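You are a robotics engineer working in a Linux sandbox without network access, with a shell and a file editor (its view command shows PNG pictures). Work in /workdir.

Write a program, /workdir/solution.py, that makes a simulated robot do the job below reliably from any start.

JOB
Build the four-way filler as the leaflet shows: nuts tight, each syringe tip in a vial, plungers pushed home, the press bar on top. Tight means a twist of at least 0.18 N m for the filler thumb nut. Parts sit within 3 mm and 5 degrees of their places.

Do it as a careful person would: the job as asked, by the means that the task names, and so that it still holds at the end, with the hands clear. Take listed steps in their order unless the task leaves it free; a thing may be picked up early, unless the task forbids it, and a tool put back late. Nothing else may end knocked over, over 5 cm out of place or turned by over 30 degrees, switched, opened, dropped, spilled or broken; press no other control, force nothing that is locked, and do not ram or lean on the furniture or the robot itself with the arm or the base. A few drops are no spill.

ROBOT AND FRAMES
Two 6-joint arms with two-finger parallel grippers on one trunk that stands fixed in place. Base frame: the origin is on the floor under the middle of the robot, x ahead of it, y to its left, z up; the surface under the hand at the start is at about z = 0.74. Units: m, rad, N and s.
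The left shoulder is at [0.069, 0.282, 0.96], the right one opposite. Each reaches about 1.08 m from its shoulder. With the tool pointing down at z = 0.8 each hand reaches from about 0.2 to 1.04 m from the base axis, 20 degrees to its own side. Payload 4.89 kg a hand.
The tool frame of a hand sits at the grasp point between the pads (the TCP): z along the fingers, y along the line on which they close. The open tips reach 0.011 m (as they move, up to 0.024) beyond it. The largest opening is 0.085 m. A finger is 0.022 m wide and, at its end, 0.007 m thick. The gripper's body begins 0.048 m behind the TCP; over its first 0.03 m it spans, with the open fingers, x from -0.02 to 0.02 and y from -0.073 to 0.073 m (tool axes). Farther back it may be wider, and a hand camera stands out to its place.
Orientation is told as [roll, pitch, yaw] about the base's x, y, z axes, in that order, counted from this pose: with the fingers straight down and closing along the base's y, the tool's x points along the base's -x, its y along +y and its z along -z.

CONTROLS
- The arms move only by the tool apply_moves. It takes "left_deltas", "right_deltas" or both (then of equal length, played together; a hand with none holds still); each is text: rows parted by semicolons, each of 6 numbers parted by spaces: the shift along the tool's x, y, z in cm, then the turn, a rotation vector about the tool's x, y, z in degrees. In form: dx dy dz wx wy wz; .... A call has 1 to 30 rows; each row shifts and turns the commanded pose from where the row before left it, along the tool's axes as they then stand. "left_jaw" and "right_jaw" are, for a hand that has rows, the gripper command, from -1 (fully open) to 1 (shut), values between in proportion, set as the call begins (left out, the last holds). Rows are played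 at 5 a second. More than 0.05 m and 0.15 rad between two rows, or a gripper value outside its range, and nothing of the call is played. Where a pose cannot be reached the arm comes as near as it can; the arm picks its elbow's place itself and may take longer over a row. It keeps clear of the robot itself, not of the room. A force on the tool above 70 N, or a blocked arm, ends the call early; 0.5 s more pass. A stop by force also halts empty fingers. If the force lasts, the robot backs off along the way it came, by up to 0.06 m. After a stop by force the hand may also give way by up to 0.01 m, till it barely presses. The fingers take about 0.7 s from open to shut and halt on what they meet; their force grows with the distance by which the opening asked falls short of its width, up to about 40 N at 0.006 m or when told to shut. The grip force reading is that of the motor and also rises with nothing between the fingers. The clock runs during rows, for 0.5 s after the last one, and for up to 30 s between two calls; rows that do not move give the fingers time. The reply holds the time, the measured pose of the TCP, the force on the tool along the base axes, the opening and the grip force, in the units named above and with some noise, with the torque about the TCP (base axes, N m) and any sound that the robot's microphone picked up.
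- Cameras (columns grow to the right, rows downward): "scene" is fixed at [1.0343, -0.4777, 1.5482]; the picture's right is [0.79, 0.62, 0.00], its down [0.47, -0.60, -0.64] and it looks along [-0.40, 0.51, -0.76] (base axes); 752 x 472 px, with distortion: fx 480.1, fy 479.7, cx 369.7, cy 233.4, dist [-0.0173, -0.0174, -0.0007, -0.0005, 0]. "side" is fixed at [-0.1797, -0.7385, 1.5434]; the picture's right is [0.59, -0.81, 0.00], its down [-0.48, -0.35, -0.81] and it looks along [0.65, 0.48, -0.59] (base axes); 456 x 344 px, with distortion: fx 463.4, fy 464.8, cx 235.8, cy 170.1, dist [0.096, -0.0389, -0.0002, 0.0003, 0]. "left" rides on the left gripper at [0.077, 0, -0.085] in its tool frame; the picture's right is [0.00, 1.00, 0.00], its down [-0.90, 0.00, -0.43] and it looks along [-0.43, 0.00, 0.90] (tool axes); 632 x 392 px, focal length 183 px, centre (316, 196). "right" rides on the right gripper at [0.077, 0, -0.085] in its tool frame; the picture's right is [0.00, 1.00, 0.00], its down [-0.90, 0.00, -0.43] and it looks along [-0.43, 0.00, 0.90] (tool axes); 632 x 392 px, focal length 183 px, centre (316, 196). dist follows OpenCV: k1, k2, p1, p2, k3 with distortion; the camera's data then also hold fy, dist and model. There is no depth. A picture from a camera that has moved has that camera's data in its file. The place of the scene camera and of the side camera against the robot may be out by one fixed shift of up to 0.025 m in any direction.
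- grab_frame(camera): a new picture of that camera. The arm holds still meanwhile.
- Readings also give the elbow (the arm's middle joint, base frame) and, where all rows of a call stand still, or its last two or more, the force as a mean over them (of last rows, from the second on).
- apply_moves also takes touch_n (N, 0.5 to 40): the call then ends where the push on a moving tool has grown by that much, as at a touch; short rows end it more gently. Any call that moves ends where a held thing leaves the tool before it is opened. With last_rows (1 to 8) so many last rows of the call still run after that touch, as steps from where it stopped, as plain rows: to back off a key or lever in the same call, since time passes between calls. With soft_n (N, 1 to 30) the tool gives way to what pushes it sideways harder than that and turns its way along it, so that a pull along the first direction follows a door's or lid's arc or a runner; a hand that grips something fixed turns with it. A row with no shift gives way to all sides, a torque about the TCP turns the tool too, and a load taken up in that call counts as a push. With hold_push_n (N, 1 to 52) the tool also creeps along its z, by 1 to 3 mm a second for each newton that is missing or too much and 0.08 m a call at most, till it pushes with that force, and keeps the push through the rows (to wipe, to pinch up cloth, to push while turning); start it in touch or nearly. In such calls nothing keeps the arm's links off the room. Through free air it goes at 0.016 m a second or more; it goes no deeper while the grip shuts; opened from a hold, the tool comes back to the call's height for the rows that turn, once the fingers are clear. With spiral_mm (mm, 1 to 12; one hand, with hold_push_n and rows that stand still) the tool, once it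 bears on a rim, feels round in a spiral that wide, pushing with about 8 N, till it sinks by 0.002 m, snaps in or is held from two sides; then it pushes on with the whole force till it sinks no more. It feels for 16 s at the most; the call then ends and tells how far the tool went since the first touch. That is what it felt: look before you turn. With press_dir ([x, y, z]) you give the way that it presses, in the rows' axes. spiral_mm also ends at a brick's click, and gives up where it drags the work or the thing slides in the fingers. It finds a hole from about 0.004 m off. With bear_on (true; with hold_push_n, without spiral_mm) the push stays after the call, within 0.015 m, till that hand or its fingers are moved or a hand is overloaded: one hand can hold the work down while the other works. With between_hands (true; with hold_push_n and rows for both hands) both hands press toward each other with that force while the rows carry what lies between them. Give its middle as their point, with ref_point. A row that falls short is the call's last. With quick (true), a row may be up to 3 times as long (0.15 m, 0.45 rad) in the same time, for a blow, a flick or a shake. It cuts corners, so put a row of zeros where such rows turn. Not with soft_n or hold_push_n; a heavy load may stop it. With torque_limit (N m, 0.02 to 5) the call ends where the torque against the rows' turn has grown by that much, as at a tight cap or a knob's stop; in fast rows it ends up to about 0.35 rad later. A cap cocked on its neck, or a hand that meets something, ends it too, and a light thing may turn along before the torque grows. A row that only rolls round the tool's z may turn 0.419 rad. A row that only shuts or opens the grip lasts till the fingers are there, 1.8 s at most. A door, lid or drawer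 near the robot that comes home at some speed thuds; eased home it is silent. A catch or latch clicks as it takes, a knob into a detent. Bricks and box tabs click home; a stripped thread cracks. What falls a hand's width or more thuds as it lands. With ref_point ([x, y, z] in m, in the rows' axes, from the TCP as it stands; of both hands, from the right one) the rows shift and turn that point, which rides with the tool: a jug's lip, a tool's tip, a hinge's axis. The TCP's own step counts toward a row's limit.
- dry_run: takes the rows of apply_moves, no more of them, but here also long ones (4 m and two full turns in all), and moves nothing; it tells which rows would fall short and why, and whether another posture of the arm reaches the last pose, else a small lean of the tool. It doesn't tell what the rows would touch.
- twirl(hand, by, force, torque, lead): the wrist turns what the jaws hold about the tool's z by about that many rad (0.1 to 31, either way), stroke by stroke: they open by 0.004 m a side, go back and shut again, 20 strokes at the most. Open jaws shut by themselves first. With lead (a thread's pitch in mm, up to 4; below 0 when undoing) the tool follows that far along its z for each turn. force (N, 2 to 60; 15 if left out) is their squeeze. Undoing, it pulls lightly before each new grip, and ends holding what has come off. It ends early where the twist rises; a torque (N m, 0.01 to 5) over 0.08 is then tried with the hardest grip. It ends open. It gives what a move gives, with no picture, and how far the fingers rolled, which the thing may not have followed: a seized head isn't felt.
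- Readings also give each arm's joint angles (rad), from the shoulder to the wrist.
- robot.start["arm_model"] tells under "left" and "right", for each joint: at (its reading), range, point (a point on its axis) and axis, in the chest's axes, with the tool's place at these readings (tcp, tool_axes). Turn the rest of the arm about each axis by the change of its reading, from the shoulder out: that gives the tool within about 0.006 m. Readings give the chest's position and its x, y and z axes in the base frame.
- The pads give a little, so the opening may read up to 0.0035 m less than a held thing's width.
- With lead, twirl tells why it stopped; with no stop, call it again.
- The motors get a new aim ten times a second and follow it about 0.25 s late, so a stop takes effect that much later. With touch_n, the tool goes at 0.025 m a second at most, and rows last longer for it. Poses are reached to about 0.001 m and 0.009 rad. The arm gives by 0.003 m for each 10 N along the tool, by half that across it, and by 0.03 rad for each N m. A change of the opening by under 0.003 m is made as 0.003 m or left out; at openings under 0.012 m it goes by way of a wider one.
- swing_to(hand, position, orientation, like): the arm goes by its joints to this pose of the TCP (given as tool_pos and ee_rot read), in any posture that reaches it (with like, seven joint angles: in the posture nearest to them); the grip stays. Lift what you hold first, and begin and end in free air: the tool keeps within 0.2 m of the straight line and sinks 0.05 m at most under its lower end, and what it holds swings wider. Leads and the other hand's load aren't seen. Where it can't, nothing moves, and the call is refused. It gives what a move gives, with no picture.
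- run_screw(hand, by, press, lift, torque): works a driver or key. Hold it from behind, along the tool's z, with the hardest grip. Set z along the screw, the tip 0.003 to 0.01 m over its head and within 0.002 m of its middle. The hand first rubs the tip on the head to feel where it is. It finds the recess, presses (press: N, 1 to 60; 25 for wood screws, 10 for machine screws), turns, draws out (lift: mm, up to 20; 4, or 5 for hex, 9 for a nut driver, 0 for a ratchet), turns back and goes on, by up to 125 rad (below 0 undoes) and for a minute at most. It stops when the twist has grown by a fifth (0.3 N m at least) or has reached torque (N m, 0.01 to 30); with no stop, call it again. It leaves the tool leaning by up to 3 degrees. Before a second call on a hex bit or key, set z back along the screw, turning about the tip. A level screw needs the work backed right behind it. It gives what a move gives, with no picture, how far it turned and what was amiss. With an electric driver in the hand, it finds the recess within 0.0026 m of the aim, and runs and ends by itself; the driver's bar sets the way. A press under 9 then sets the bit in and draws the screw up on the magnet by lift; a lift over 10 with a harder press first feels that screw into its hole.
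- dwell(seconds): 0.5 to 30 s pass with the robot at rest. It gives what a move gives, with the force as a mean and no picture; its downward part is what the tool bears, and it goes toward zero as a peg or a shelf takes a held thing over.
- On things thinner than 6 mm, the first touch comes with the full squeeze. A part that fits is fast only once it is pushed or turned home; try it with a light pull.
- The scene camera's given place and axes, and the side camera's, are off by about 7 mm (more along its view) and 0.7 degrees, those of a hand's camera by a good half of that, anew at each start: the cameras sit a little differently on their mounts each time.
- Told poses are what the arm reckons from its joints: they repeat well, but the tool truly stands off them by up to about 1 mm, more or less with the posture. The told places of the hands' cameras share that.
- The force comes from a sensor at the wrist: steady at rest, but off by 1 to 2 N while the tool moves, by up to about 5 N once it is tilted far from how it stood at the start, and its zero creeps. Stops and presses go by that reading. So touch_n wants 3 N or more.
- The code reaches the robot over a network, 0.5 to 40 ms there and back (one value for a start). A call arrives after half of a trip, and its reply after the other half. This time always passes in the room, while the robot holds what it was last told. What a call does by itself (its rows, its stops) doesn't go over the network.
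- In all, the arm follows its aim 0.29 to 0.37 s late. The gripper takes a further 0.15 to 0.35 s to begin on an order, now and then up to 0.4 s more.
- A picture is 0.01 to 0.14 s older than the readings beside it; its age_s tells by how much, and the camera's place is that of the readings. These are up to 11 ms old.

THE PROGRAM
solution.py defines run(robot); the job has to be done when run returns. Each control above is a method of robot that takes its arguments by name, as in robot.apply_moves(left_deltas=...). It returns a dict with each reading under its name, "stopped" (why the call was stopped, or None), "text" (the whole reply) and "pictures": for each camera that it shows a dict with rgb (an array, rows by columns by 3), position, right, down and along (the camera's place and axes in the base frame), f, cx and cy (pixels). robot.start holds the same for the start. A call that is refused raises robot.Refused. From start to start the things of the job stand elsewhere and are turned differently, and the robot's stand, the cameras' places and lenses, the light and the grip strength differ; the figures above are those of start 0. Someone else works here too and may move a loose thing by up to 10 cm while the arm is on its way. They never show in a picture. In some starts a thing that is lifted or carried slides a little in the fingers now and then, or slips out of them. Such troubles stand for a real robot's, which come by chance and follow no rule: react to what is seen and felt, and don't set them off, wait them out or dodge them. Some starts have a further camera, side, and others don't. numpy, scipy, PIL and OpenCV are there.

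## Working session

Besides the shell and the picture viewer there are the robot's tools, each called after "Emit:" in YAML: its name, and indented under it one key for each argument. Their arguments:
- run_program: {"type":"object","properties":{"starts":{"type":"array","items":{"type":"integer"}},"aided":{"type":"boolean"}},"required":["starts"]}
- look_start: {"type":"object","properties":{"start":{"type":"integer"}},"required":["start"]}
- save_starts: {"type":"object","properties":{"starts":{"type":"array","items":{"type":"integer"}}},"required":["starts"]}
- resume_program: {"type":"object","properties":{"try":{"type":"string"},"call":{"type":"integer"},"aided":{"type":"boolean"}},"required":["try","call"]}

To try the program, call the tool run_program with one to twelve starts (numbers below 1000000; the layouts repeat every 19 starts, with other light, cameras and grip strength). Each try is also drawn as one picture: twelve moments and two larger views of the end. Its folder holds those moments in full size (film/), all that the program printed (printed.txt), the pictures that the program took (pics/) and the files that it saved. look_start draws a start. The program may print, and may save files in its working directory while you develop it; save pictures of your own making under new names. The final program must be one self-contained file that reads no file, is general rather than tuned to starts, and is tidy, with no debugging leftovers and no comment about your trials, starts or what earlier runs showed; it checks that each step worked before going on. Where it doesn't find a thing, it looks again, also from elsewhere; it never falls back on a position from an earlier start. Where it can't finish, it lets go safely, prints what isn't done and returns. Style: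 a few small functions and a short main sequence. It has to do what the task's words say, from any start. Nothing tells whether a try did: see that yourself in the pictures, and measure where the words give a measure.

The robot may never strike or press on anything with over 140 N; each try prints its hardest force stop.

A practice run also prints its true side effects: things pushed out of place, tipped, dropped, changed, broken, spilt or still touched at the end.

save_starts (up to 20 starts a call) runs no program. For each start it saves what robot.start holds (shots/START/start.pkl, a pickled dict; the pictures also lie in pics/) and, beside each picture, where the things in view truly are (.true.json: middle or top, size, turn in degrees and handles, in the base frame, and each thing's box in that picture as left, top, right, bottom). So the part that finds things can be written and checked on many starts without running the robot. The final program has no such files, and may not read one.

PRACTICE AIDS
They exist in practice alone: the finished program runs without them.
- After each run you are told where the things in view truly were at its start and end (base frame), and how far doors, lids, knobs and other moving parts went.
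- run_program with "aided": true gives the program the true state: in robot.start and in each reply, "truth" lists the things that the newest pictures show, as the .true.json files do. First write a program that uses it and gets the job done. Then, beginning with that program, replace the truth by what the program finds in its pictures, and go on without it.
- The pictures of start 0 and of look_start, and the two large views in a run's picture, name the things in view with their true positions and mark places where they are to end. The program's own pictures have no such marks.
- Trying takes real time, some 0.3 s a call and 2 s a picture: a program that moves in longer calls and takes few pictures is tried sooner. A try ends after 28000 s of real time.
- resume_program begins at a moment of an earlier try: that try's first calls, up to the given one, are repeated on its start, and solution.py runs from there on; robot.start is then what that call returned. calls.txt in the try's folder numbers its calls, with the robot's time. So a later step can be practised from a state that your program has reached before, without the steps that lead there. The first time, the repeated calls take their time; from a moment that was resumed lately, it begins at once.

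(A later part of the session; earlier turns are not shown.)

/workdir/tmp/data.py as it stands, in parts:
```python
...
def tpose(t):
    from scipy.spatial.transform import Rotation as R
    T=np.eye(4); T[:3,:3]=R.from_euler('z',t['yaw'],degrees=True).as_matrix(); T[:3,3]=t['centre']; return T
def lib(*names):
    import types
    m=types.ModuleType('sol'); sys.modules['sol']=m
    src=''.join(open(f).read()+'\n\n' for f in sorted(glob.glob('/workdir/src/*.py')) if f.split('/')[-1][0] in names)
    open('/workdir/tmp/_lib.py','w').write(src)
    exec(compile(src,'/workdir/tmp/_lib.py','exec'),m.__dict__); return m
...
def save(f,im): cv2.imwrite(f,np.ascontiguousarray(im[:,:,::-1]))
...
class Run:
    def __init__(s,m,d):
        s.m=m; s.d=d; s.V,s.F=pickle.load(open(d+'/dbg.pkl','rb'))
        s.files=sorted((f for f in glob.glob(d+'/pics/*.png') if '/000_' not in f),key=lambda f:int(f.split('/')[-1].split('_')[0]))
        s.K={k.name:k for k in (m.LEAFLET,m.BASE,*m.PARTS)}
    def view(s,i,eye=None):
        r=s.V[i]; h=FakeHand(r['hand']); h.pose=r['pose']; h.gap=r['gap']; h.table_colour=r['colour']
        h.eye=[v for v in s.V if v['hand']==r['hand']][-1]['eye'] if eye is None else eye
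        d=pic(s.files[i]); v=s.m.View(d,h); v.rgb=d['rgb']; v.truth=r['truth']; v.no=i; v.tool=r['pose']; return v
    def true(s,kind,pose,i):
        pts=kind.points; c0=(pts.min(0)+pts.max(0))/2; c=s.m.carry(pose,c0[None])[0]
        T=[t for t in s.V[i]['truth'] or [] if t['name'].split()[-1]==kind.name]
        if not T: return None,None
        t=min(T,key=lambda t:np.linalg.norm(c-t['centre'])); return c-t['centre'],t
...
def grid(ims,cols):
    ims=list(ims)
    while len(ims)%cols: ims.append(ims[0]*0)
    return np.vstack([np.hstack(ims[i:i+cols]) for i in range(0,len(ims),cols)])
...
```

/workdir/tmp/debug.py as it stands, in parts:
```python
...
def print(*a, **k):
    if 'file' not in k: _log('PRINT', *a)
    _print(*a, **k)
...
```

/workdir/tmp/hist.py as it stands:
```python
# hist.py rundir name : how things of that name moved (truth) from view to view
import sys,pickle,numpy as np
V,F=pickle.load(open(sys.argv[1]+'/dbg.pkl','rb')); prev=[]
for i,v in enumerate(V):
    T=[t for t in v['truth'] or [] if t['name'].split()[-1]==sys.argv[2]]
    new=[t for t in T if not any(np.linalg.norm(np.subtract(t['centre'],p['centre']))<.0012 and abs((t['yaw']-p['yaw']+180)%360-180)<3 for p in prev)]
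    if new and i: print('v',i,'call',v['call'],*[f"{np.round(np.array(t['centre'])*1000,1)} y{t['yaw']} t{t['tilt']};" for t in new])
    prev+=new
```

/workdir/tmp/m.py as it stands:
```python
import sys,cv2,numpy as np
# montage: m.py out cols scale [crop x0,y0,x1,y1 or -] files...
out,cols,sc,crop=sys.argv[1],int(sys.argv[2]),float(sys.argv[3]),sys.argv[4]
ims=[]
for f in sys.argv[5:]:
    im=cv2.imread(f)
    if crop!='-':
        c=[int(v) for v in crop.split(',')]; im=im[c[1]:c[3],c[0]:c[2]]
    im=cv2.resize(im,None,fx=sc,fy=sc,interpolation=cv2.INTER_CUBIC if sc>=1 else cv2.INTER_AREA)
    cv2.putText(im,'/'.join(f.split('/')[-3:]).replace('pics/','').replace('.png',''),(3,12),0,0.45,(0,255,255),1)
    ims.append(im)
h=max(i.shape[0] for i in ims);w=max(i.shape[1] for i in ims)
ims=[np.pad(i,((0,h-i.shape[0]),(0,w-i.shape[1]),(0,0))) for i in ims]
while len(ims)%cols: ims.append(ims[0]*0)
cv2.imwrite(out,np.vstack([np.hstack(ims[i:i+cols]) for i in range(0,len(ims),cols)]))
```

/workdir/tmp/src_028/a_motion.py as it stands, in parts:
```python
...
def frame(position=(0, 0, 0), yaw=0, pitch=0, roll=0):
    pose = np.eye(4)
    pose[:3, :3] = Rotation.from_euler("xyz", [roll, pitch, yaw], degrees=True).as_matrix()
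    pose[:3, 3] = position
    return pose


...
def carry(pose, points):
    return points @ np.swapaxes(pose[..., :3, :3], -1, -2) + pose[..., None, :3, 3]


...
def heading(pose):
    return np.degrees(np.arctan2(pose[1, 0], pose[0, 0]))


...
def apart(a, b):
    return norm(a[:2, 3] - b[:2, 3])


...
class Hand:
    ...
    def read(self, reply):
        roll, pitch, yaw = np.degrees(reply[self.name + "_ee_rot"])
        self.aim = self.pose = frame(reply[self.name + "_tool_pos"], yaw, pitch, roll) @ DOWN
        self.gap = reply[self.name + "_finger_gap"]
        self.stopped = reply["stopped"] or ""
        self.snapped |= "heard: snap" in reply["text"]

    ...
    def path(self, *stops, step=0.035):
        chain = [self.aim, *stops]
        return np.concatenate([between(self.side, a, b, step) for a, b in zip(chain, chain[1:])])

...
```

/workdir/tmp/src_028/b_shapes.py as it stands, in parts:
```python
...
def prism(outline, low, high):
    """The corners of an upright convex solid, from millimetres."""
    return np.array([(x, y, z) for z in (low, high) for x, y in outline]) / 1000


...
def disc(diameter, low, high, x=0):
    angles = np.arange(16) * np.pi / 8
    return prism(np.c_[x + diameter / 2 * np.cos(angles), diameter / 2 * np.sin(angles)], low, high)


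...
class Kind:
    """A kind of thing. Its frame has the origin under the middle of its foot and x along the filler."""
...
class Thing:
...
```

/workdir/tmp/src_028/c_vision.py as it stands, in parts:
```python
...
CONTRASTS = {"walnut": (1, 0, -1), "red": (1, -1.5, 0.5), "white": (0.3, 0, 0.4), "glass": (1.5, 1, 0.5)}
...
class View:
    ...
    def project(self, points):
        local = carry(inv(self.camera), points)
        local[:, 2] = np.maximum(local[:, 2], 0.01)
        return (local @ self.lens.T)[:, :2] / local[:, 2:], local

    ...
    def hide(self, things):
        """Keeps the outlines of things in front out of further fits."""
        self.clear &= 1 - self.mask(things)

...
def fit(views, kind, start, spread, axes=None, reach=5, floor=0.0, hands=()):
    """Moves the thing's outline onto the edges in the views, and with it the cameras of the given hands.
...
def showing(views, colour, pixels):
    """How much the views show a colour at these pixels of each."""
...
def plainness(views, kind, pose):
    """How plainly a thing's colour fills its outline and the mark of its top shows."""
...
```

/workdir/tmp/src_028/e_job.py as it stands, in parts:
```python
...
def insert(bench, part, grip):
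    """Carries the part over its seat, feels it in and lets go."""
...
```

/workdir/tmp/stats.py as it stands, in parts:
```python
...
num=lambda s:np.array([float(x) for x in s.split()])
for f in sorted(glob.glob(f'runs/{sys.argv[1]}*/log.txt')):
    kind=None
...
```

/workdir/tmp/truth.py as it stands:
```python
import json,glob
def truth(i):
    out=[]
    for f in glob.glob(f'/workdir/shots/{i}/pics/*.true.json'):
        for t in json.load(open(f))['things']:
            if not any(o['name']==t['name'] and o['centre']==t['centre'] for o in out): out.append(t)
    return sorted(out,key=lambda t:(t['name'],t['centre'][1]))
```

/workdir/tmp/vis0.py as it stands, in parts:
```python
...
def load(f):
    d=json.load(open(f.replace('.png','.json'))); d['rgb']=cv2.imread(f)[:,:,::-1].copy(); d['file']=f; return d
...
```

```bash
cd /workdir && sed -n '/======== barrel/,$p' runs/028_start13/log.txt | cut -c1-190 | head -90
```

```text
 233   907 mount ======== barrel -60
 233   907 plan right w29 tilt 0/0 seated True short 8 from[791.7  79.2 746. ] lean 0 to[ 718.8 -246.8  805. ]
 235   912   fit reach_for barrel v64 sup 0.61 pl 0.44 moved[-0.4  0.8  0. ] err[ 0.4 -0.   0. ] tilt 0.0/0 yaw -3.1
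 238   917 pick gap 28.8 off[ 0.5  0.  -0.6]
 240   922   fit see_load barrel v65 sup 0.31 pl 0.04 moved[-0.1 -0.1  0. ] err[-0.5  0.3  0.8] tilt 0.8/0 yaw -1.1
 240   922   fit track_base plate v65 sup 0.99 pl 0.72 moved[ 0.2 -0.3  0. ] err[ 0.  -0.1 -0. ] tilt 0.0/0 yaw -0.0
 242   928   peck 1 0.5 ..
 242   928   in at [0. 0. 0.]
 243   934 release 0.3 F[0.7, 0.0, 0.4] M[-0.03, 0.15, -0.01]
 246   937 in_seat True
 246   937 mount ======== barrel -20
 246   937 plan right w29 tilt 15/15 seated True short 11 from[793.8 127.1 746. ] lean 0 to[ 758.9 -247.   805. ]
 248   942   fit reach_for barrel v67 sup 0.74 pl 0.52 moved[-0.7  0.8  0. ] err[0.2 0.8 0. ] tilt 0.0/0 yaw -2.7
 251   946 pick gap 28.8 off[-0.1  0.   0.1]
 253   952   fit see_load barrel v68 sup 0.15 pl 0.01 moved[ 0.3 -0.2 -0.4] err[ 0.5 -0.5 -0.7] tilt 1.4/0 yaw -1.2
 253   952   fit track_base plate v68 sup 0.99 pl 0.81 moved[ 0.1  0.  -0. ] err[ 0.1  0.  -0. ] tilt 0.0/0 yaw 0.0
 255   958   peck 1 -0.3 ..
 255   958   in at [0. 0. 0.]
 256   963 release 1.0 F[3.6, 0.6, 1.2] M[-0.03, 0.13, -0.01]
 259   966 in_seat True
 259   966 mount ======== barrel 20
 259   966 plan right w29 tilt 15/15 seated True short 11 from[795.6 174.9 746. ] lean 0 to[ 799. -247.  805.]
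 261   971   fit reach_for barrel v70 sup 0.76 pl 0.55 moved[-0.3  1.6 -0. ] err[0.3 1.6 0. ] tilt 0.0/0 yaw -6.3
 264   976 pick gap 30.0 off[-0.3  0.  -0.4]
 266   981   fit see_load barrel v71 sup 0.33 pl 0.13 moved[-0.3 -0.2 -0.5] err[1.4 0.6 0.1] tilt 0.7/1 yaw -5.9
 266   981   fit track_base plate v71 sup 1.00 pl 0.74 moved[-0.2  0.  -0. ] err[-0.3  0.1 -0. ] tilt 0.0/0 yaw -0.0
 270   991   peck 2 4.0! 0.2 ..
 270   991   in at [-0.4  0.7  0. ]
 271   996 release 0.6 F[0.4, -0.4, 0.0] M[0.06, 0.11, 0.01]
 274   999 in_seat True
 274   999 mount ======== barrel 60
 274   999 plan right w29 tilt 30/30 seated True short 13 from[797.5 223.1 746. ] lean 0 to[ 838.9 -247.   805. ]
 276  1004   fit reach_for barrel v73 sup 0.80 pl 0.60 moved[-0.5  0.8  0. ] err[-0.   0.8  0. ] tilt 0.0/0 yaw 0.4
 279  1009 pick gap 28.8 off[-0.   0.   1.2]
 281  1015   fit see_load barrel v74 sup 0.61 pl 0.16 moved[-0.1 -0.3  1.6] err[ 0.1 -0.4  1.5] tilt 1.2/1 yaw 0.1
 281  1015   fit track_base plate v74 sup 0.96 pl 0.70 moved[0.3 0.2 0. ] err[ 0.1  0.2 -0. ] tilt 0.0/0 yaw -0.1
 285  1024   peck 2 3.7! 0.5 ..
 285  1024   in at [-0.4  0.7  0. ]
 286  1029 release 0.1 F[0.7, -0.1, 0.3] M[0.01, 0.2, 0.06]
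 289  1032 in_seat True
 289  1032 mount ======== plunger -60
 289  1032 plan right w18 tilt 0/0 seated True short 5 from[702.4  70.  746. ] lean 0 to[ 719.  -246.8  815.5]
 291  1037   fit reach_for plunger v76 sup 0.51 pl 0.71 moved[-0.4 -1.   0. ] err[   7.9 -144.    -0.2] tilt 0.0/0
 294  1042 pick gap 17.2 off[-0.1  0.   0.2]
 296  1047   fit see_load plunger v77 sup 0.81 pl 0.72 moved[-0.4  0.3 -0.7] err[  25.4 -460.1  160.3] tilt 0.8/0
 296  1047   fit track_base plate v77 sup 1.00 pl 0.78 moved[ 0.  0. -0.] err[ 0.   0.2 -0. ] tilt 0.0/0 yaw 0.1
 298  1052   peck 1 0.1 ..
 298  1052   in at [0. 0. 0.]
 299  1058 release 0.7 F[1.1, -0.5, 0.2] M[0.07, 0.18, -0.01]
 305  1069   * apply_moves  [ 719.3 -246.4  928.2] heard: snap
 306  1070 press 7.5!
 308  1071   fit in_seat plunger v78 sup 0.00 pl 0.17 moved[0. 0. 0.] err[  25.  -459.9   69.2] tilt 0.0/0
 308  1071 in_seat False
 308  1071 mount ======== plunger -20
 308  1071 plan right w18 tilt 0/0 seated True short 5 from[699.1 117.4 746. ] lean 0 to[ 759.  -246.9  815.5]
 310  1077   fit reach_for plunger v79 sup 0.65 pl 0.60 moved[-1.2 -0.5  0. ] err[  3.9 -96.   -0.2] tilt 0.0/0
 313  1083 pick gap 16.8 off[-0.2  0.   1.5]
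 315  1088   fit see_load plunger v80 sup 0.86 pl 0.75 moved[-0.1  0.3 -0.4] err[  64.8 -459.6  160.9] tilt 0.7/0
 315  1088   fit track_base plate v80 sup 1.00 pl 0.79 moved[ 0.1 -0.  -0. ] err[ 0.1  0.1 -0. ] tilt 0.0/0 yaw 0.1
 317  1094   peck 1 -0.6 ..
 317  1094   in at [0. 0. 0.]
 318  1100 release -0.2 F[1.1, 0.5, 0.4] M[-0.08, 0.19, -0.02]
 324  1110   * apply_moves  [ 759.1 -246.3  928.3] heard: snap
 325  1111 press 7.3!
 327  1112   fit in_seat plunger v81 sup 0.65 pl 0.17 moved[ 0.9 -1.  -0.3] err[  65.9 -460.9   69. ] tilt 0.0/0
 327  1112 in_seat True
 327  1112 mount ======== plunger 20
 327  1112 plan right w18 tilt 0/0 seated True short 5 from[696.9 165.6 746. ] lean 0 to[ 799.  -246.9  815.5]
 329  1118   fit reach_for plunger v82 sup 0.66 pl 0.55 moved[-1.1  0.1  0. ] err[  1.8 -47.4  -0.2] tilt 0.0/0
 332  1124 pick gap 16.8 off[0.3 0.  1.7]
 334  1129   fit see_load plunger v83 sup 0.77 pl 0.81 moved[ 0.6 -0.1  0.1] err[ 105.8 -459.8  162.8] tilt 1.1/0
 334  1129   fit track_base plate v83 sup 1.00 pl 0.82 moved[ 0.3 -0.2 -0. ] err[ 0.4 -0.1 -0. ] tilt 0.0/0 yaw 0.1
 336  1135   peck 1 1.1 ..
 336  1135   in at [0. 0. 0.]
 337  1141 release 1.0 F[0.7, -0.3, 0.8] M[0.03, 0.13, -0.01]
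 343  1152   * apply_moves  [ 798.9 -246.5  928.3] heard: snap
 344  1152 press 7.2!
 346  1153   fit in_seat plunger v84 sup 0.00 pl 0.12 moved[0. 0. 0.] err[ 105.2 -460.    69.2] tilt 0.0/0
 346  1153 in_seat False
 346  1153 mount ======== plunger 60
 346  1153 plan right w18 tilt 0/0 seated True short 5 from[694.  213.4 746. ] lean 0 to[ 839.2 -246.9  815.5]
 348  1160   fit reach_for plunger v85 sup 0.64 pl 0.72 moved[ 0.  -0.6  0. ] err[ 0.  -0.2 -0.3] tilt 0.0/0
 351  1165 pick gap 16.8 off[-1.1  0.   0.8]
 353  1171   fit see_load plunger v86 sup 0.82 pl 0.80 moved[-0.5  0.6 -0.7] err[-0.7  0.3 -0.8] tilt 0.6/0
 353  1171   fit track_base plate v86 sup 0.99 pl 0.83 moved[-0.2 -0.1 -0. ] err[-0.  -0.1 -0. ] tilt 0.0/0 yaw 0.0
 355  1176   peck 1 -0.0 ..
 355  1176   in at [0. 0. 0.]
 356  1182 release 0.3 F[0.9, 0.4, 0.8] M[-0.07, 0.18, -0.01]
 362  1193   * apply_moves  [ 839.2 -247.1  928.3] heard: snap
 363  1194 press 7.3!
```

```bash
cd /workdir && cat > tmp/byaw.py <<'E'
# byaw.py prefix : barrel yaw vs base over time
import sys,glob,pickle,re,numpy as np
for d in sorted(glob.glob(f'runs/{sys.argv[1]}*')):
    V,F=pickle.load(open(d+'/dbg.pkl','rb')); H={}
    for i,v in enumerate(V):
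        b=[t for t in v['truth'] or [] if t['name'].endswith('base')]
        if b: base=b[0]
        for t in v['truth'] or []:
            if t['name'].endswith('barrel') and abs(t['centre'][2]-.848)<.003:
                a=np.radians(base['yaw']); r=np.subtract(t['centre'],base['centre'])
                k=round((r[0]*np.cos(a)+r[1]*np.sin(a))*50)*20
                y=round((t['yaw']-base['yaw']+90)%180-90)
                h=H.setdefault(k,[])
                if not h or h[-1][1]!=y: h.append((i,y))
    L=open(d+'/log.txt').read()
    print(d[5:],re.findall(r'reach_for barrel v(\d+).*yaw (\S+)',L),re.findall(r'plan \w+ (w2[19] tilt \S+)',L))
    for k in H: print('   ',k,*[f'v{i}:{y}' for i,y in H[k]])
E
python3 tmp/byaw.py 028
```

```text
028_start0 [('124', '0.4'), ('127', '0.5'), ('130', '-0.9'), ('133', '0.8')] ['w29 tilt 0/0', 'w29 tilt 0/0', 'w29 tilt 0/0', 'w29 tilt 0/0']
    60 v126:2
    20 v129:0
    -20 v132:1
    -60 v135:2
028_start1 [('68', '-1.4'), ('71', '-3.1'), ('74', '-0.5'), ('77', '-0.7')] ['w21 tilt 30/30', 'w29 tilt 30/30', 'w29 tilt 15/15', 'w29 tilt 15/15']
    -60 v70:3
    -20 v73:3 v85:2
    20 v76:-1
    60 v79:0 v91:-2
028_start12 [('82', '0.6'), ('85', '1.6'), ('88', '-0.3'), ('91', '1.9')] ['w21 tilt 30/30', 'w29 tilt 30/30', 'w21 tilt 15/15', 'w29 tilt 15/15']
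    60 v84:1 v96:4
    20 v87:2 v99:4
    -20 v90:1 v102:0
    -60 v93:2
028_start13 [('64', '-3.1'), ('67', '-2.7'), ('70', '-6.3'), ('73', '0.4')] ['w29 tilt 0/0', 'w29 tilt 15/15', 'w29 tilt 15/15', 'w29 tilt 30/30']
    60 v66:1
    20 v69:-2 v81:0
    -20 v72:-9 v84:-10
    -60 v75:0
028_start16 [('89', '-0.1'), ('92', '0.3'), ('95', '0.6'), ('98', '0.4')] ['w29 tilt 0/0', 'w29 tilt 0/0', 'w29 tilt 0/0', 'w29 tilt 0/0']
    60 v91:-1
    20 v94:1
    -20 v97:1 v109:0
    -60 v100:0
028_start5 [('122', '-2.2'), ('125', '-0.8'), ('128', '0.3'), ('131', '0.6')] ['w29 tilt 30/30', 'w29 tilt 15/15', 'w29 tilt 15/15', 'w29 tilt 15/15']
    -60 v124:-5 v136:-4 v151:-5
    -20 v127:-2 v139:-4
    20 v130:0
    60 v133:1
028_start6 [('78', '0.5'), ('81', '1.4'), ('84', '0.2'), ('87', '0.0')] ['w29 tilt 0/0', 'w29 tilt 0/0', 'w29 tilt 0/0', 'w29 tilt 0/0']
    60 v80:1 v92:0
    20 v83:3
    -20 v86:1 v98:-1
    -60 v89:0 v101:1
028_start8 [('77', '-1.4'), ('80', '0.8'), ('83', '1.1'), ('86', '1.1')] ['w29 tilt 15/15', 'w29 tilt 15/15', 'w29 tilt 30/30', 'w29 tilt 30/30']
    -60 v79:-3 v85:-7 v91:-8
    -20 v82:2 v94:0
    60 v88:0
    20 v97:1
028_start9 [('89', '-0.1'), ('92', '1.0'), ('95', '0.1'), ('98', '1.0')] ['w29 tilt 0/0', 'w29 tilt 0/0', 'w29 tilt 0/0', 'w29 tilt 0/0']
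    60 v91:-1 v100:0
    20 v94:2
    -20 v97:0
    -60 v100:-4 v112:0
```

```bash
cd /workdir && cat tmp/v.py; cat tmp/data.py; ls runs/028_start13/pics | head -5
```

```text
# v.py rundir cols scale crop|- viewnumbers... -> tmp/o.png
import sys,glob,subprocess
files=sorted((f for f in glob.glob(sys.argv[1]+'/pics/*.png') if '/000_' not in f),key=lambda f:int(f.split('/')[-1].split('_')[0]))
subprocess.run(['python3','/workdir/tmp/m.py','/workdir/tmp/o.png',*sys.argv[2:5],*[files[int(i)] for i in sys.argv[5:]]])
import sys,glob,json,cv2,numpy as np
sys.path.insert(0,'/workdir/tmp')
from truth import truth
np.set_printoptions(suppress=True,linewidth=170,precision=3)
def pic(f):
    d=json.load(open(f.replace('.png','.json'))); d['rgb']=cv2.imread(f)[:,:,::-1].copy(); d['file']=f; return d
def survey(i):
    d=glob.glob(f'/workdir/runs/02[23]_start{i}')[0]
    return [pic(f) for f in sorted(glob.glob(d+'/pics/*.png')) if '/000_' not in f]
def things(i,n): return [t for t in truth(i) if t['name'].split()[-1]==n]
def tpose(t):
    from scipy.spatial.transform import Rotation as R
    T=np.eye(4); T[:3,:3]=R.from_euler('z',t['yaw'],degrees=True).as_matrix(); T[:3,3]=t['centre']; return T
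def lib(*names):
    import types
    m=types.ModuleType('sol'); sys.modules['sol']=m
    src=''.join(open(f).read()+'\n\n' for f in sorted(glob.glob('/workdir/src/*.py')) if f.split('/')[-1][0] in names)
    open('/workdir/tmp/_lib.py','w').write(src)
    exec(compile(src,'/workdir/tmp/_lib.py','exec'),m.__dict__); return m
class FakeHand:
    def __init__(s,name): s.name=name; s.eye=np.eye(4); s.gap=0.085; s.table_colour=np.array([100,120,145.]); s.side=1 if name=='left' else -1
CAM=np.eye(4); CAM[:3]=np.array([[0,1,0],[-0.9026,0,-0.4305],[-0.4305,0,0.9026],[0.077,0,-0.085]]).T
def mkview(m,d,H,gap=0.085):
    h=H['left' if '_left' in d['file'] else 'right']; C=np.eye(4); C[:3]=np.array([d[k] for k in ('right','down','along','position')]).T
    h.pose=C@np.linalg.inv(CAM); h.gap=gap; v=m.View(d,h); v.rgb=d['rgb']; v.file=d['file']; return v
def hands(): return {n:FakeHand(n) for n in ('left','right')}
def draw(m,v,kind,pose,im=None,sc=1,col=(255,0,255)):
    im=cv2.resize(v.rgb,None,fx=sc,fy=sc,interpolation=cv2.INTER_CUBIC) if im is None else im
    for u in m.outline(v,kind,pose)[2]: cv2.circle(im,tuple(int(x) for x in np.round((u+.5)*sc-.5)),0 if sc<3 else 1,col,-1)
    return im
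def save(f,im): cv2.imwrite(f,np.ascontiguousarray(im[:,:,::-1]))
import pickle
class Run:
    def __init__(s,m,d):
        s.m=m; s.d=d; s.V,s.F=pickle.load(open(d+'/dbg.pkl','rb'))
        s.files=sorted((f for f in glob.glob(d+'/pics/*.png') if '/000_' not in f),key=lambda f:int(f.split('/')[-1].split('_')[0]))
        s.K={k.name:k for k in (m.LEAFLET,m.BASE,*m.PARTS)}
    def view(s,i,eye=None):
        r=s.V[i]; h=FakeHand(r['hand']); h.pose=r['pose']; h.gap=r['gap']; h.table_colour=r['colour']
        h.eye=[v for v in s.V if v['hand']==r['hand']][-1]['eye'] if eye is None else eye
        d=pic(s.files[i]); v=s.m.View(d,h); v.rgb=d['rgb']; v.truth=r['truth']; v.no=i; v.tool=r['pose']; return v
    def true(s,kind,pose,i):
        pts=kind.points; c0=(pts.min(0)+pts.max(0))/2; c=s.m.carry(pose,c0[None])[0]
        T=[t for t in s.V[i]['truth'] or [] if t['name'].split()[-1]==kind.name]
        if not T: return None,None
        t=min(T,key=lambda t:np.linalg.norm(c-t['centre'])); return c-t['centre'],t
def crop(m,v,kind,poses,size=60,sc=5,img=None):
    c=v.project(m.Thing(kind,poses[0]).middle[None])[0][0]; x0,y0=np.round(c-size/2).astype(int)
    src=v.rgb if img is None else img
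    im=cv2.warpAffine(src,np.float32([[sc,0,-x0*sc+(sc-1)/2],[0,sc,-y0*sc+(sc-1)/2]]),(int(size*sc),int(size*sc)),flags=cv2.INTER_CUBIC)
    for p,col in zip(poses,((255,0,255),(0,255,0),(0,255,255))):
        for u in m.outline(v,kind,p)[2]: cv2.circle(im,tuple(int(x) for x in np.round((u-(x0,y0)+.5)*sc-.5)),1,col,-1)
    return im
def grid(ims,cols):
    ims=list(ims)
    while len(ims)%cols: ims.append(ims[0]*0)
    return np.vstack([np.hstack(ims[i:i+cols]) for i in range(0,len(ims),cols)])
def resurvey(m,R,first,last,prep=None,suspect=None):
    """offline Bench from the views first..last of a run"""
    views=[R.view(i) for i in range(first,last+1)]
    H={}
    for v in views: v.hand=H.setdefault(v.hand.name,v.hand)
    b=m.Bench.__new__(m.Bench); b.hands=[H['left'],H['right']]; b.things=[]; b.base=None; b.scan=lambda:views; b.look_around=lambda *a:[]
    b.racks,b.felt=np.full((2,*m.GRID),m.TABLE,np.float32); b.calibrated=False; b.part=None; b.phantoms=[]; b.calibrate=lambda:None
    for h in b.hands: h.load=None
    if prep: prep(b)
    b.identify(views); b.views=views; return b
def show(m,relief,f='/workdir/tmp/o.png',marks=(),box=(0.4,1.3,-0.7,0.6),sc=1.5):
    im=cv2.applyColorMap(np.uint8(np.clip(np.sqrt(np.clip((relief.all-m.TABLE)/0.25,0,1))*255,0,255)),cv2.COLORMAP_TURBO)
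    for p in marks: cv2.circle(im,tuple(int(x) for x in m.cells(np.array(p))),2,(255,255,255),-1)
    (x0,y0),(x1,y1)=m.cells(np.array([[box[0],box[2]],[box[1],box[3]]])).astype(int)
    im=im[y0:y1,x0:x1].transpose(1,0,2)[::-1,::-1]
    im=cv2.resize(np.ascontiguousarray(im),None,fx=sc,fy=sc,interpolation=cv2.INTER_NEAREST)
    if f: cv2.imwrite(f,im)
    return im
000_left.json
000_left.png
000_right.json
000_right.png
000_scene.json
```

```bash
cd /workdir && cat > tmp/t9.py <<'E'
import sys; sys.path.insert(0,'/workdir/tmp')
from data import *
m=lib('a','b','c','d','e')
ims=[]
for d,nos in (('028_start13',(66,69,72,75,77)),('028_start8',(79,82,85,88,90)),('028_start5',(124,127,130,133,135))):
    R=Run(m,'runs/'+d)
    for i in nos:
        v=R.view(i); T=[t for t in v.truth if t['name'].endswith('plate')][0]
        P=tpose(T); c=v.project(P[None,:3,3]+(0,0,.005))[0][0]; x0,y0=np.round(c-(60,60)).astype(int); sc=2.6
        ims.append(cv2.warpAffine(v.rgb,np.float32([[sc,0,-x0*sc],[0,sc,-y0*sc]]),(312,312),flags=cv2.INTER_CUBIC))
save('tmp/o.png',grid(ims,5))
E
python3 tmp/t9.py
```

```text
(no output)
```

View /workdir/tmp/o.png

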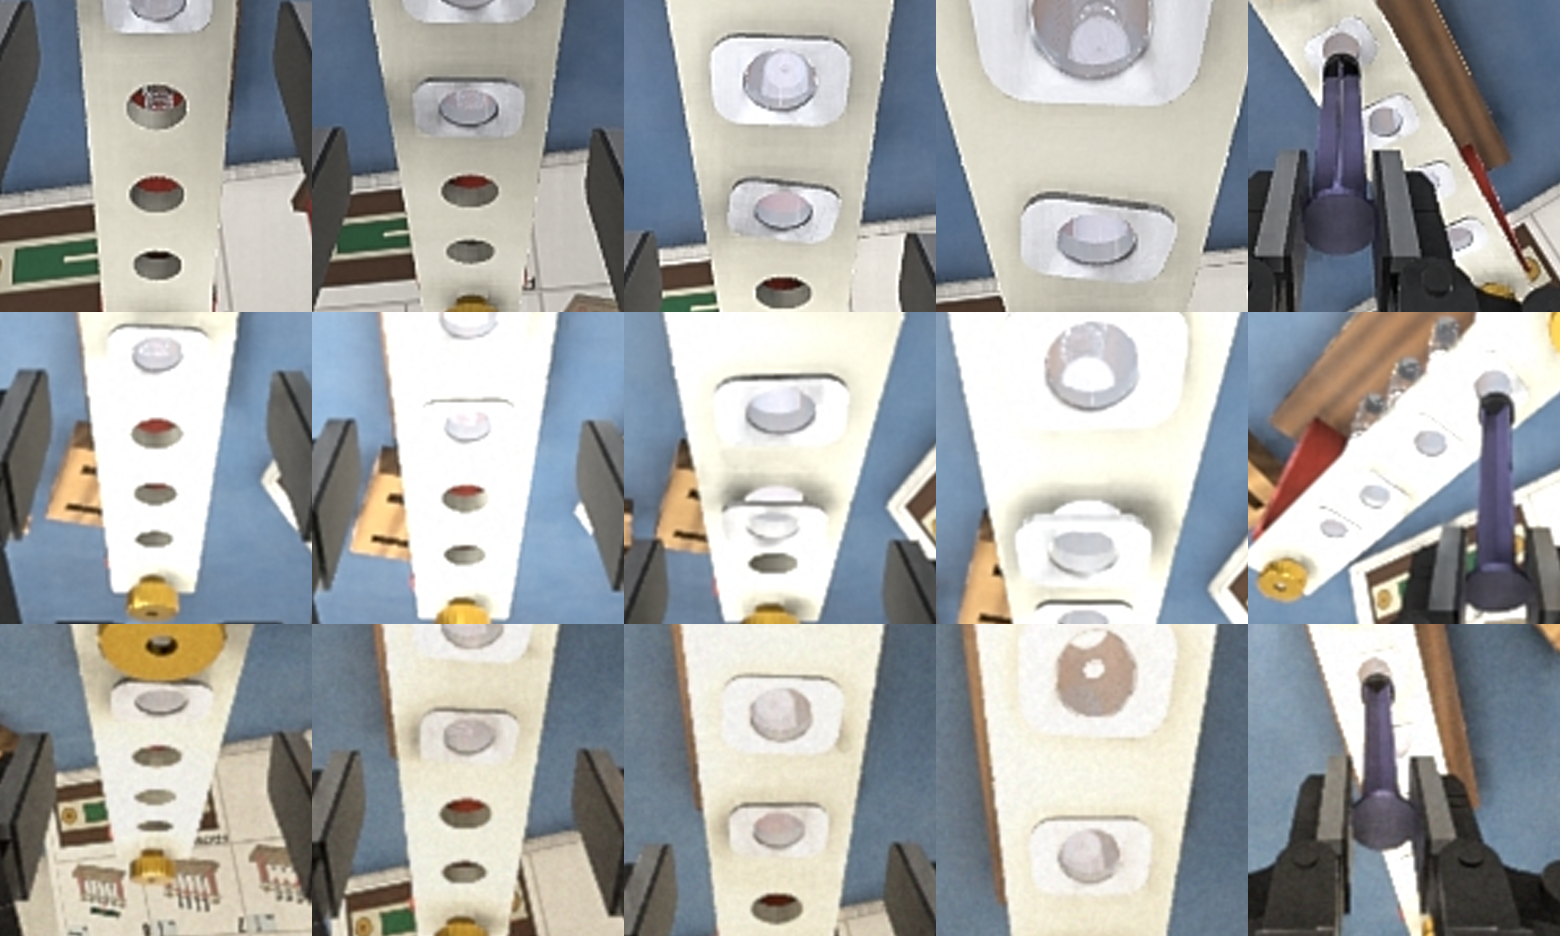

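```bash
cd /workdir && python3 tmp/hist.py runs/028_start8 barrel; python3 tmp/hist.py runs/028_start8 vial | tail -5; sed -n '/======== barrel/,$p' runs/028_start8/log.txt | grep -v "track_base\|in at" | cut -c1-150 | head -64 | tail -52
```

```text
v 78 call 328 [857.  16. 950.] y-78.0 t0;
v 79 call 334 [856.  17. 848.] y-82.0 t0;
v 81 call 341 [864. -23. 949.] y-80.0 t0;
v 82 call 347 [864. -23. 848.] y-77.0 t0;
v 84 call 354 [871. -61. 950.] y-80.0 t0;
v 85 call 362 [872. -64. 855.] y-78.0 t4; [856.  17. 848.] y-86.0 t0;
v 87 call 371 [ 880. -100.  949.] y101.0 t1;
v 88 call 377 [ 879. -101.  848.] y101.0 t0;
v 94 call 414 [863. -22. 848.] y-79.0 t0;
v 97 call 434 [872. -62. 848.] y-78.0 t0;
v 41 call 147 [864. -23. 779.] y-108.0 t0;
v 43 call 156 [872. -62. 838.] y68.0 t0;
v 44 call 171 [871. -63. 779.] y64.0 t0;
v 46 call 180 [ 877. -100.  838.] y145.0 t1;
v 47 call 195 [ 879. -102.  779.] y144.0 t0;
 341  1165   fit see_load barrel v81 sup 0.28 pl 0.20 moved[-0.1  0.6  0.3] err[-0.1  0.6 -0.1] tilt 1.9/0 yaw 1.1
 343  1171   peck 1 -1.1 ..
 344  1176 release -1.1 F[1.4, -2.3, 0.0] M[-0.22, 0.05, -0.01]
 347  1179 in_seat True
 347  1179 mount ======== barrel 20
 347  1179 plan left w29 tilt 30/30 seated True short 13 from[911.3 301.1 746. ] lean 0 to[871.2 -62.2 805. ]
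 349  1183   fit reach_for barrel v83 sup 0.63 pl 0.48 moved[ 0.6 -1.4  0. ] err[-0.1 -1.3  0. ] tilt 0.0/0 yaw 1.1
 352  1188 pick gap 28.9 off[-0.5  0.  -0.4]
 354  1194   fit see_load barrel v84 sup 0.42 pl 0.23 moved[-0.4  1.9  0.7] err[-0.4  1.2  0.2] tilt 2.7/0 yaw 0.9
 358  1202   peck 2 5.3! -0.3 ..
 359  1208 release -0.2 F[1.1, -3.5, 0.4] M[-0.11, 0.12, -0.02]
 362  1210 in_seat True
 362  1210 mount ======== barrel 60
 362  1210 plan left w29 tilt 30/30 seated True short 13 from[902.8 348.4 746. ] lean 0 to[ 878.8 -101.5  805. ]
 365  1219   fit reach_for barrel v86 sup 0.82 pl 0.63 moved[0.8 0.6 0. ] err[-0.4  1.   0. ] tilt 0.0/0 yaw 1.1
 368  1224 pick gap 28.9 off[0.1 0.  0.2]
 371  1234   fit see_load barrel v87 sup 0.70 pl 0.37 moved[-0.4  2.3  0.6] err[-0.6  1.3  0.7] tilt 3.5/1 yaw 0.1
 373  1240   peck 1 -0.1 ..
 374  1245 release -1.3 F[0.8, -0.1, -0.7] M[-0.02, 0.12, -0.02]
 377  1248 in_seat False
 377  1248 mount ======== plunger -60
 377  1248 plan left w18 tilt 15/15 seated True short 7 from[789.1 144.1 746. ] lean 0 to[855.7  16.4 815.5]
 379  1253   fit reach_for plunger v89 sup 0.68 pl 0.50 moved[-0.9  0.   0. ] err[  16.2 -142.8   -0.2] tilt 0.0/0
 382  1259 pick gap 17.3 off[ 0.1  0.  -0.6]
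 384  1265   fit see_load plunger v90 sup 0.72 pl 0.67 moved[-0.5  0.5 -1. ] err[  82.6 -269.9  160.4] tilt 0.4/0
 386  1271   peck 1 -0.5 ..
 387  1276 release -1.1 F[0.4, -0.6, 0.8] M[0.11, 0.11, 0.03]
 393  1287   * apply_moves  [859.   14.  930.1] heard: snap
 394  1288 press 6.9!
 396  1288   fit in_seat plunger v91 sup 0.93 pl 0.37 moved[ 3.2 -1.4 -4. ] err[  86.7 -272.    65.3] tilt 0.0/0
 396  1288 in_seat False
 396  1288 mount ======== plunger -20
 396  1288 plan left w18 tilt 15/15 seated True short 7 from[783.2 191.9 746. ] lean 0 to[863.3 -22.9 815.5]
 398  1295   fit reach_for plunger v92 sup 0.77 pl 0.57 moved[-0.5 -0.1  0. ] err[ 10.7 -95.3  -0.2] tilt 0.0/0
 401  1300 pick gap 16.7 off[0.3 0.  0.7]
 403  1306   fit see_load plunger v93 sup 0.82 pl 0.66 moved[-0.2  0.7 -0.2] err[  90.8 -309.1  162. ] tilt 0.5/0
 405  1312   peck 1 -0.2 ..
 406  1318 release -1.4 F[0.3, -0.5, 0.8] M[0.1, 0.1, 0.03]
 411  1326   * apply_moves stopped in row 13 (left hand): the force on the tool changed by as much as was asked; the commanded pose now l [866.2 -25.6
 412  1327 press 6.3!
 414  1328   fit in_seat plunger v94 sup 0.95 pl 0.38 moved[ 1.1 -0.8 -2.8] err[  92.4 -310.7   66.4] tilt 0.0/0
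 414  1328 in_seat True
 414  1328 mount ======== plunger 20
 414  1328 plan left w18 tilt 30/30 seated True short 9 from[777.5 239.6 746. ] lean 0 to[871.  -62.2 815.5]
 416  1335   fit reach_for plunger v95 sup 0.80 pl 0.61 moved[-0.1 -0.1 -0. ] err[  5.4 -47.5  -0.2] tilt 0.0/0
 419  1340 pick gap 16.7 off[0.1 0.  0.2]
 422  1348   fit see_load plunger v96 sup 0.80 pl 0.68 moved[-0.2  0.  -1.2] err[  98.7 -349.1  160.2] tilt 0.6/0
 424  1354   peck 1 -0.8 ..
 425  1359 release -0.9 F[-0.3, -0.6, 1.3] M[0.14, 0.1, 0.07]
 431  1370   * apply_moves  [869.5 -61.2 930.4] heard: snap
 432  1370 press 6.9!
 434  1371   fit in_seat plunger v97 sup 0.86 pl 0.30 moved[ 4.1 -2.  -2.3] err[ 103.  -351.6   67. ] tilt 0.0/0
```

```bash
cd /workdir && cat > tmp/t9.py <<'E'
import sys,re; sys.path.insert(0,'/workdir/tmp')
from data import *
m=lib('a','b','c','d','e')
ims=[]
for s in (0,1,5,6,8,9,12,13,16):
    d=f'028_start{s}'; R=Run(m,'runs/'+d)
    F=[f for f in R.F if f['who']=='in_seat' and f['kind']=='plunger']
    for f in (F[1],F[3]):
        v=R.view(f['views'][0])
        c=v.project(f['start'][None,:3,3]+(0,0,.075))[0][0]; x0,y0=np.round(c-(50,50)).astype(int); sc=2.6
        ims.append(cv2.warpAffine(v.rgb,np.float32([[sc,0,-x0*sc],[0,sc,-y0*sc]]),(260,260),flags=cv2.INTER_CUBIC))
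save('tmp/o.png',grid(ims,6))
E
python3 tmp/t9.py
```

```text
(no output)
```

View /workdir/tmp/o.png

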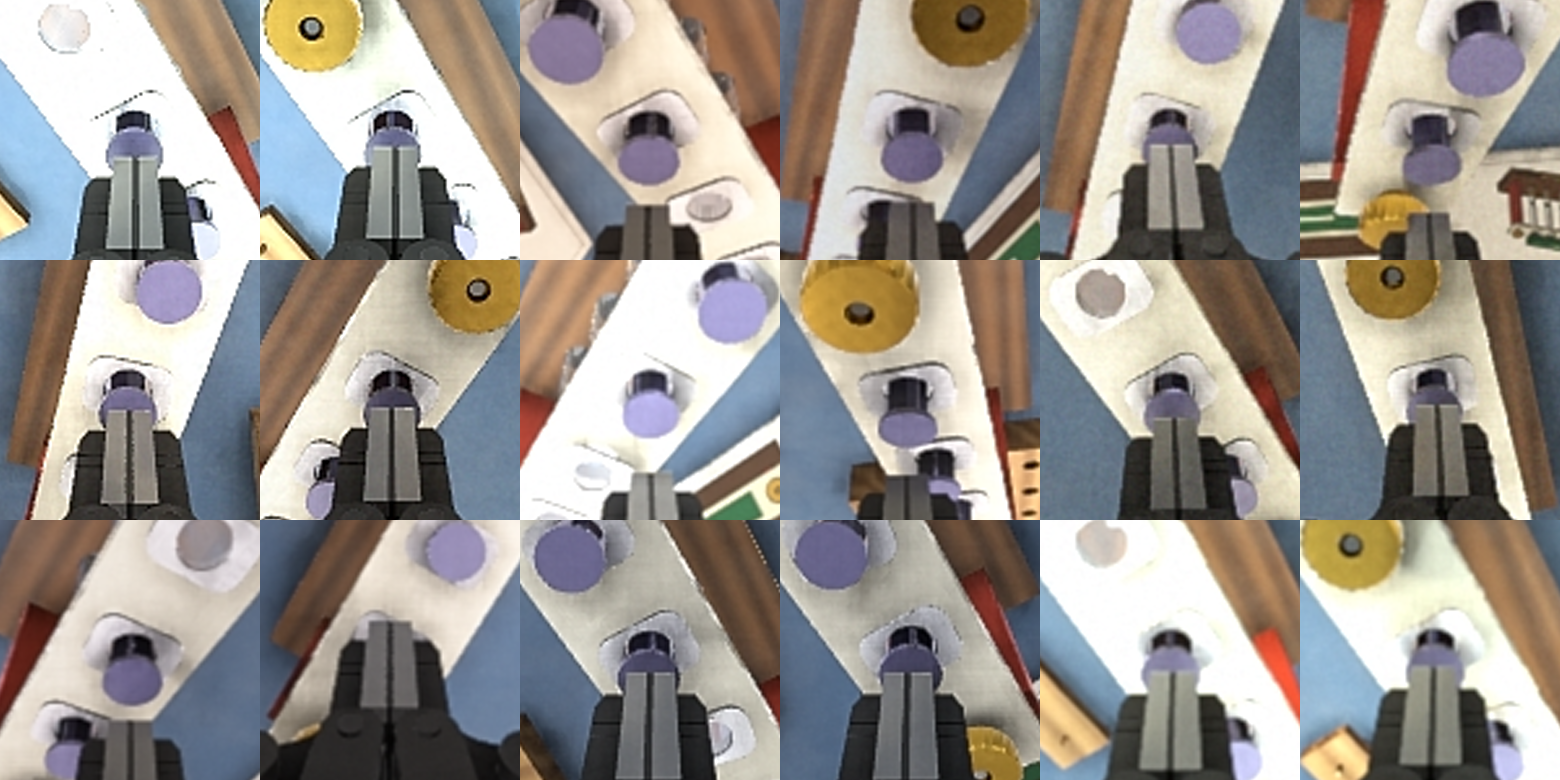

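```bash
cd /workdir && cat > tmp/t10.py <<'E'
import sys,re; sys.path.insert(0,'/workdir/tmp')
from data import *
m=lib('a','b','c','d','e')
def rounded(l,w,r,lo,hi):
    return m.prism([((l/2-r)*np.sign(np.cos(q))+r*np.cos(a),(w/2-r)*np.sign(np.sin(q))+r*np.sin(a)) for q in np.radians([45,135,225,315]) for a in q+np.radians([-45,-15,15,45])],lo,hi)
D=[]
for s in (0,1,5,6,8,9,12,13,16):
    d=f'028_start{s}'; R=Run(m,'runs/'+d)
    P=[f for f in R.F if f['who']=='plan']
    for k,f in enumerate(P):
        if f['kind'] not in('barrel','plunger'): continue
        i=f['views'][0]+3; v=R.view(i)
        seat=f['seat'].copy(); seat[2,3]=.805
        e,t=R.true(m.BARREL,seat,i)
        if t is None or np.linalg.norm(e)>.004: continue
        if f['kind']=='plunger': v.hide([m.Thing(m.Kind('p','p',[m.disc(10,77,87),m.disc(18,87,89.5)]),f['seat'])])
        D.append((s,f['kind'],v,seat,t['yaw']))
print(len(D))
import itertools
for w,(l,wd,r) in itertools.product([(-0.8,0,1.45),(-1,0,1.45),(-1.6,0,2.6),(-2,0,3),(-3,0,4.5),(-3,0,5)],[(21,29,4),(20,30,4),(20,29,5)]):
    m.CONTRASTS['f']=w; K=m.Kind('flange','f',[rounded(l,wd,r,86,86)]); E={'barrel':[],'plunger':[]}; S=[]
    for s,k,v,seat,yaw in D:
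        p,sup=m.fit([v],K,seat,(0.001,0.001,1e-5,1e-5,1e-5,0.3),reach=4)
        E[k].append((m.heading(p)-yaw+90)%180-90); S.append(sup)
    print(w,l,wd,r,*[f'{k} rms {np.sqrt(np.mean(np.square(e))):.1f} med {np.median(np.abs(e)):.1f} max {np.abs(e).max():.1f}' for k,e in E.items()],f'sup {np.mean(S):.2f}')
E
python3 tmp/t10.py
```

```text
71
(-0.8, 0, 1.45) 21 29 4 barrel rms 0.7 med 0.5 max 1.3 plunger rms 1.3 med 0.6 max 4.2 sup 0.53
(-0.8, 0, 1.45) 20 30 4 barrel rms 0.9 med 0.8 max 2.7 plunger rms 1.1 med 0.6 max 2.7 sup 0.47
(-0.8, 0, 1.45) 20 29 5 barrel rms 0.8 med 0.6 max 2.0 plunger rms 1.1 med 0.8 max 2.5 sup 0.55
(-1, 0, 1.45) 21 29 4 barrel rms 1.3 med 0.6 max 4.7 plunger rms 1.3 med 0.7 max 4.8 sup 0.35
(-1, 0, 1.45) 20 30 4 barrel rms 1.6 med 0.9 max 5.2 plunger rms 2.0 med 0.8 max 8.1 sup 0.30
(-1, 0, 1.45) 20 29 5 barrel rms 1.2 med 0.6 max 4.4 plunger rms 1.6 med 0.9 max 4.5 sup 0.36
(-1.6, 0, 2.6) 21 29 4 barrel rms 0.7 med 0.5 max 1.3 plunger rms 1.8 med 0.7 max 8.8 sup 0.69
(-1.6, 0, 2.6) 20 30 4 barrel rms 1.0 med 0.8 max 2.6 plunger rms 1.4 med 0.5 max 5.4 sup 0.61
(-1.6, 0, 2.6) 20 29 5 barrel rms 0.8 med 0.6 max 2.2 plunger rms 1.9 med 0.8 max 9.0 sup 0.72
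(-2, 0, 3) 21 29 4 barrel rms 0.9 med 0.6 max 2.0 plunger rms 2.1 med 0.7 max 8.8 sup 0.70
(-2, 0, 3) 20 30 4 barrel rms 1.6 med 0.8 max 5.7 plunger rms 1.4 med 0.8 max 4.0 sup 0.62
(-2, 0, 3) 20 29 5 barrel rms 1.0 med 0.6 max 2.4 plunger rms 2.2 med 0.9 max 8.6 sup 0.73
(-3, 0, 4.5) 21 29 4 barrel rms 1.6 med 0.7 max 6.0 plunger rms 2.0 med 0.7 max 7.3 sup 0.74
(-3, 0, 4.5) 20 30 4 barrel rms 1.9 med 1.0 max 5.7 plunger rms 2.0 med 0.7 max 9.5 sup 0.65
(-3, 0, 4.5) 20 29 5 barrel rms 1.4 med 0.8 max 4.8 plunger rms 3.1 med 0.7 max 11.7 sup 0.77
(-3, 0, 5) 21 29 4 barrel rms 1.5 med 0.6 max 7.4 plunger rms 1.7 med 0.7 max 7.2 sup 0.78
(-3, 0, 5) 20 30 4 barrel rms 1.3 med 0.9 max 5.2 plunger rms 1.2 med 0.5 max 3.2 sup 0.69
(-3, 0, 5) 20 29 5 barrel rms 1.2 med 0.6 max 5.2 plunger rms 1.3 med 0.7 max 3.1 sup 0.80
```

```bash
cd /workdir && cat > tmp/t11.py <<'E'
import sys,re; sys.path.insert(0,'/workdir/tmp')
from data import *
m=lib('a','b','c','d','e')
def rounded(l,w,r,lo,hi):
    return m.prism([((l/2-r)*np.sign(np.cos(q))+r*np.cos(a),(w/2-r)*np.sign(np.sin(q))+r*np.sin(a)) for q in np.radians([45,135,225,315]) for a in q+np.radians([-45,-15,15,45])],lo,hi)
m.CONTRASTS['f']=(-1.6,0,2.6); FL=m.Kind('flange','f',[rounded(21,29,4,86,86)])
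out={}
for s in (0,1,5,6,8,9,12,13,16):
    d=f'028_start{s}'; R=Run(m,'runs/'+d)
    P=[f for f in R.F if f['who']=='plan']
    for kind in (m.VIAL,m.BARREL):
        pk=[f for f in R.F if f['who']=='peck' and f['kind']==kind.name and f['found'] is not None]
        for f in pk:
            i=f['views'][0]+1; v=R.view(i)
            pl=[p for p in P if p['views'][0]<i][-1]; base=[t for t in pl['things'] if t[0]=='base'][0][1]
            for x in m.ROW:
                seat=base@m.frame((x/1000,0,kind.level)); dist=abs(x/1000-(np.linalg.inv(base)@pl['seat'])[0,3])
                if dist>.05: continue
                e,t=R.true(kind,seat,i); full=t is not None and np.linalg.norm(e)<.01
                if kind is m.VIAL:
                    found,sup=m.fit([v],kind,seat,m.LEVEL,floor=seat[2,3]+kind.entry); r=(sup,m.plainness([v],kind,found),m.apart(found,seat)*1000)
                else:
                    found,sup=m.fit([v],FL,seat,(0.001,0.001,1e-5,1e-5,1e-5,0.3),reach=4)
                    r=(sup,m.showing([v],'white',[v.project(m.carry(seat,m.disc(10,84,84)))[0]]),0)
                out.setdefault((kind.name,bool(full)),[]).append(r)
for k,r in out.items():
    r=np.array(r); print(k,len(r)); print(np.percentile(np.c_[r,r[:,0]+r[:,1]],[0,5,25,50,75,95,100],axis=0).T.round(2))
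E
python3 tmp/t11.py
```

```text
('vial', True) 63
[[ 0.56  0.6   0.71  0.79  0.87  0.96  1.  ]
 [-0.08  0.    0.    0.    0.01  0.14  0.75]
 [ 0.11  0.29  0.54  0.85  1.07  1.57  1.87]
 [ 0.56  0.6   0.72  0.8   0.88  0.97  1.7 ]]
('vial', False) 27
[[ 0.06  0.09  0.2   0.25  0.33  0.41  0.42]
 [ 0.    0.    0.    0.    0.    0.    0.33]
 [ 0.4   0.55  1.79  3.01  4.55  8.56 10.53]
 [ 0.06  0.09  0.2   0.25  0.33  0.42  0.7 ]]
('barrel', True) 63
[[0.   0.   0.41 0.81 0.89 0.96 0.98]
 [0.18 0.32 0.47 0.64 0.74 0.82 0.85]
 [0.   0.   0.   0.   0.   0.   0.  ]
 [0.55 0.62 0.83 1.35 1.64 1.75 1.81]]
('barrel', False) 27
[[0.   0.   0.   0.01 0.06 0.17 0.36]
 [0.   0.   0.   0.   0.1  0.24 0.28]
 [0.   0.   0.   0.   0.   0.   0.  ]
 [0.   0.   0.   0.03 0.16 0.33 0.36]]
```

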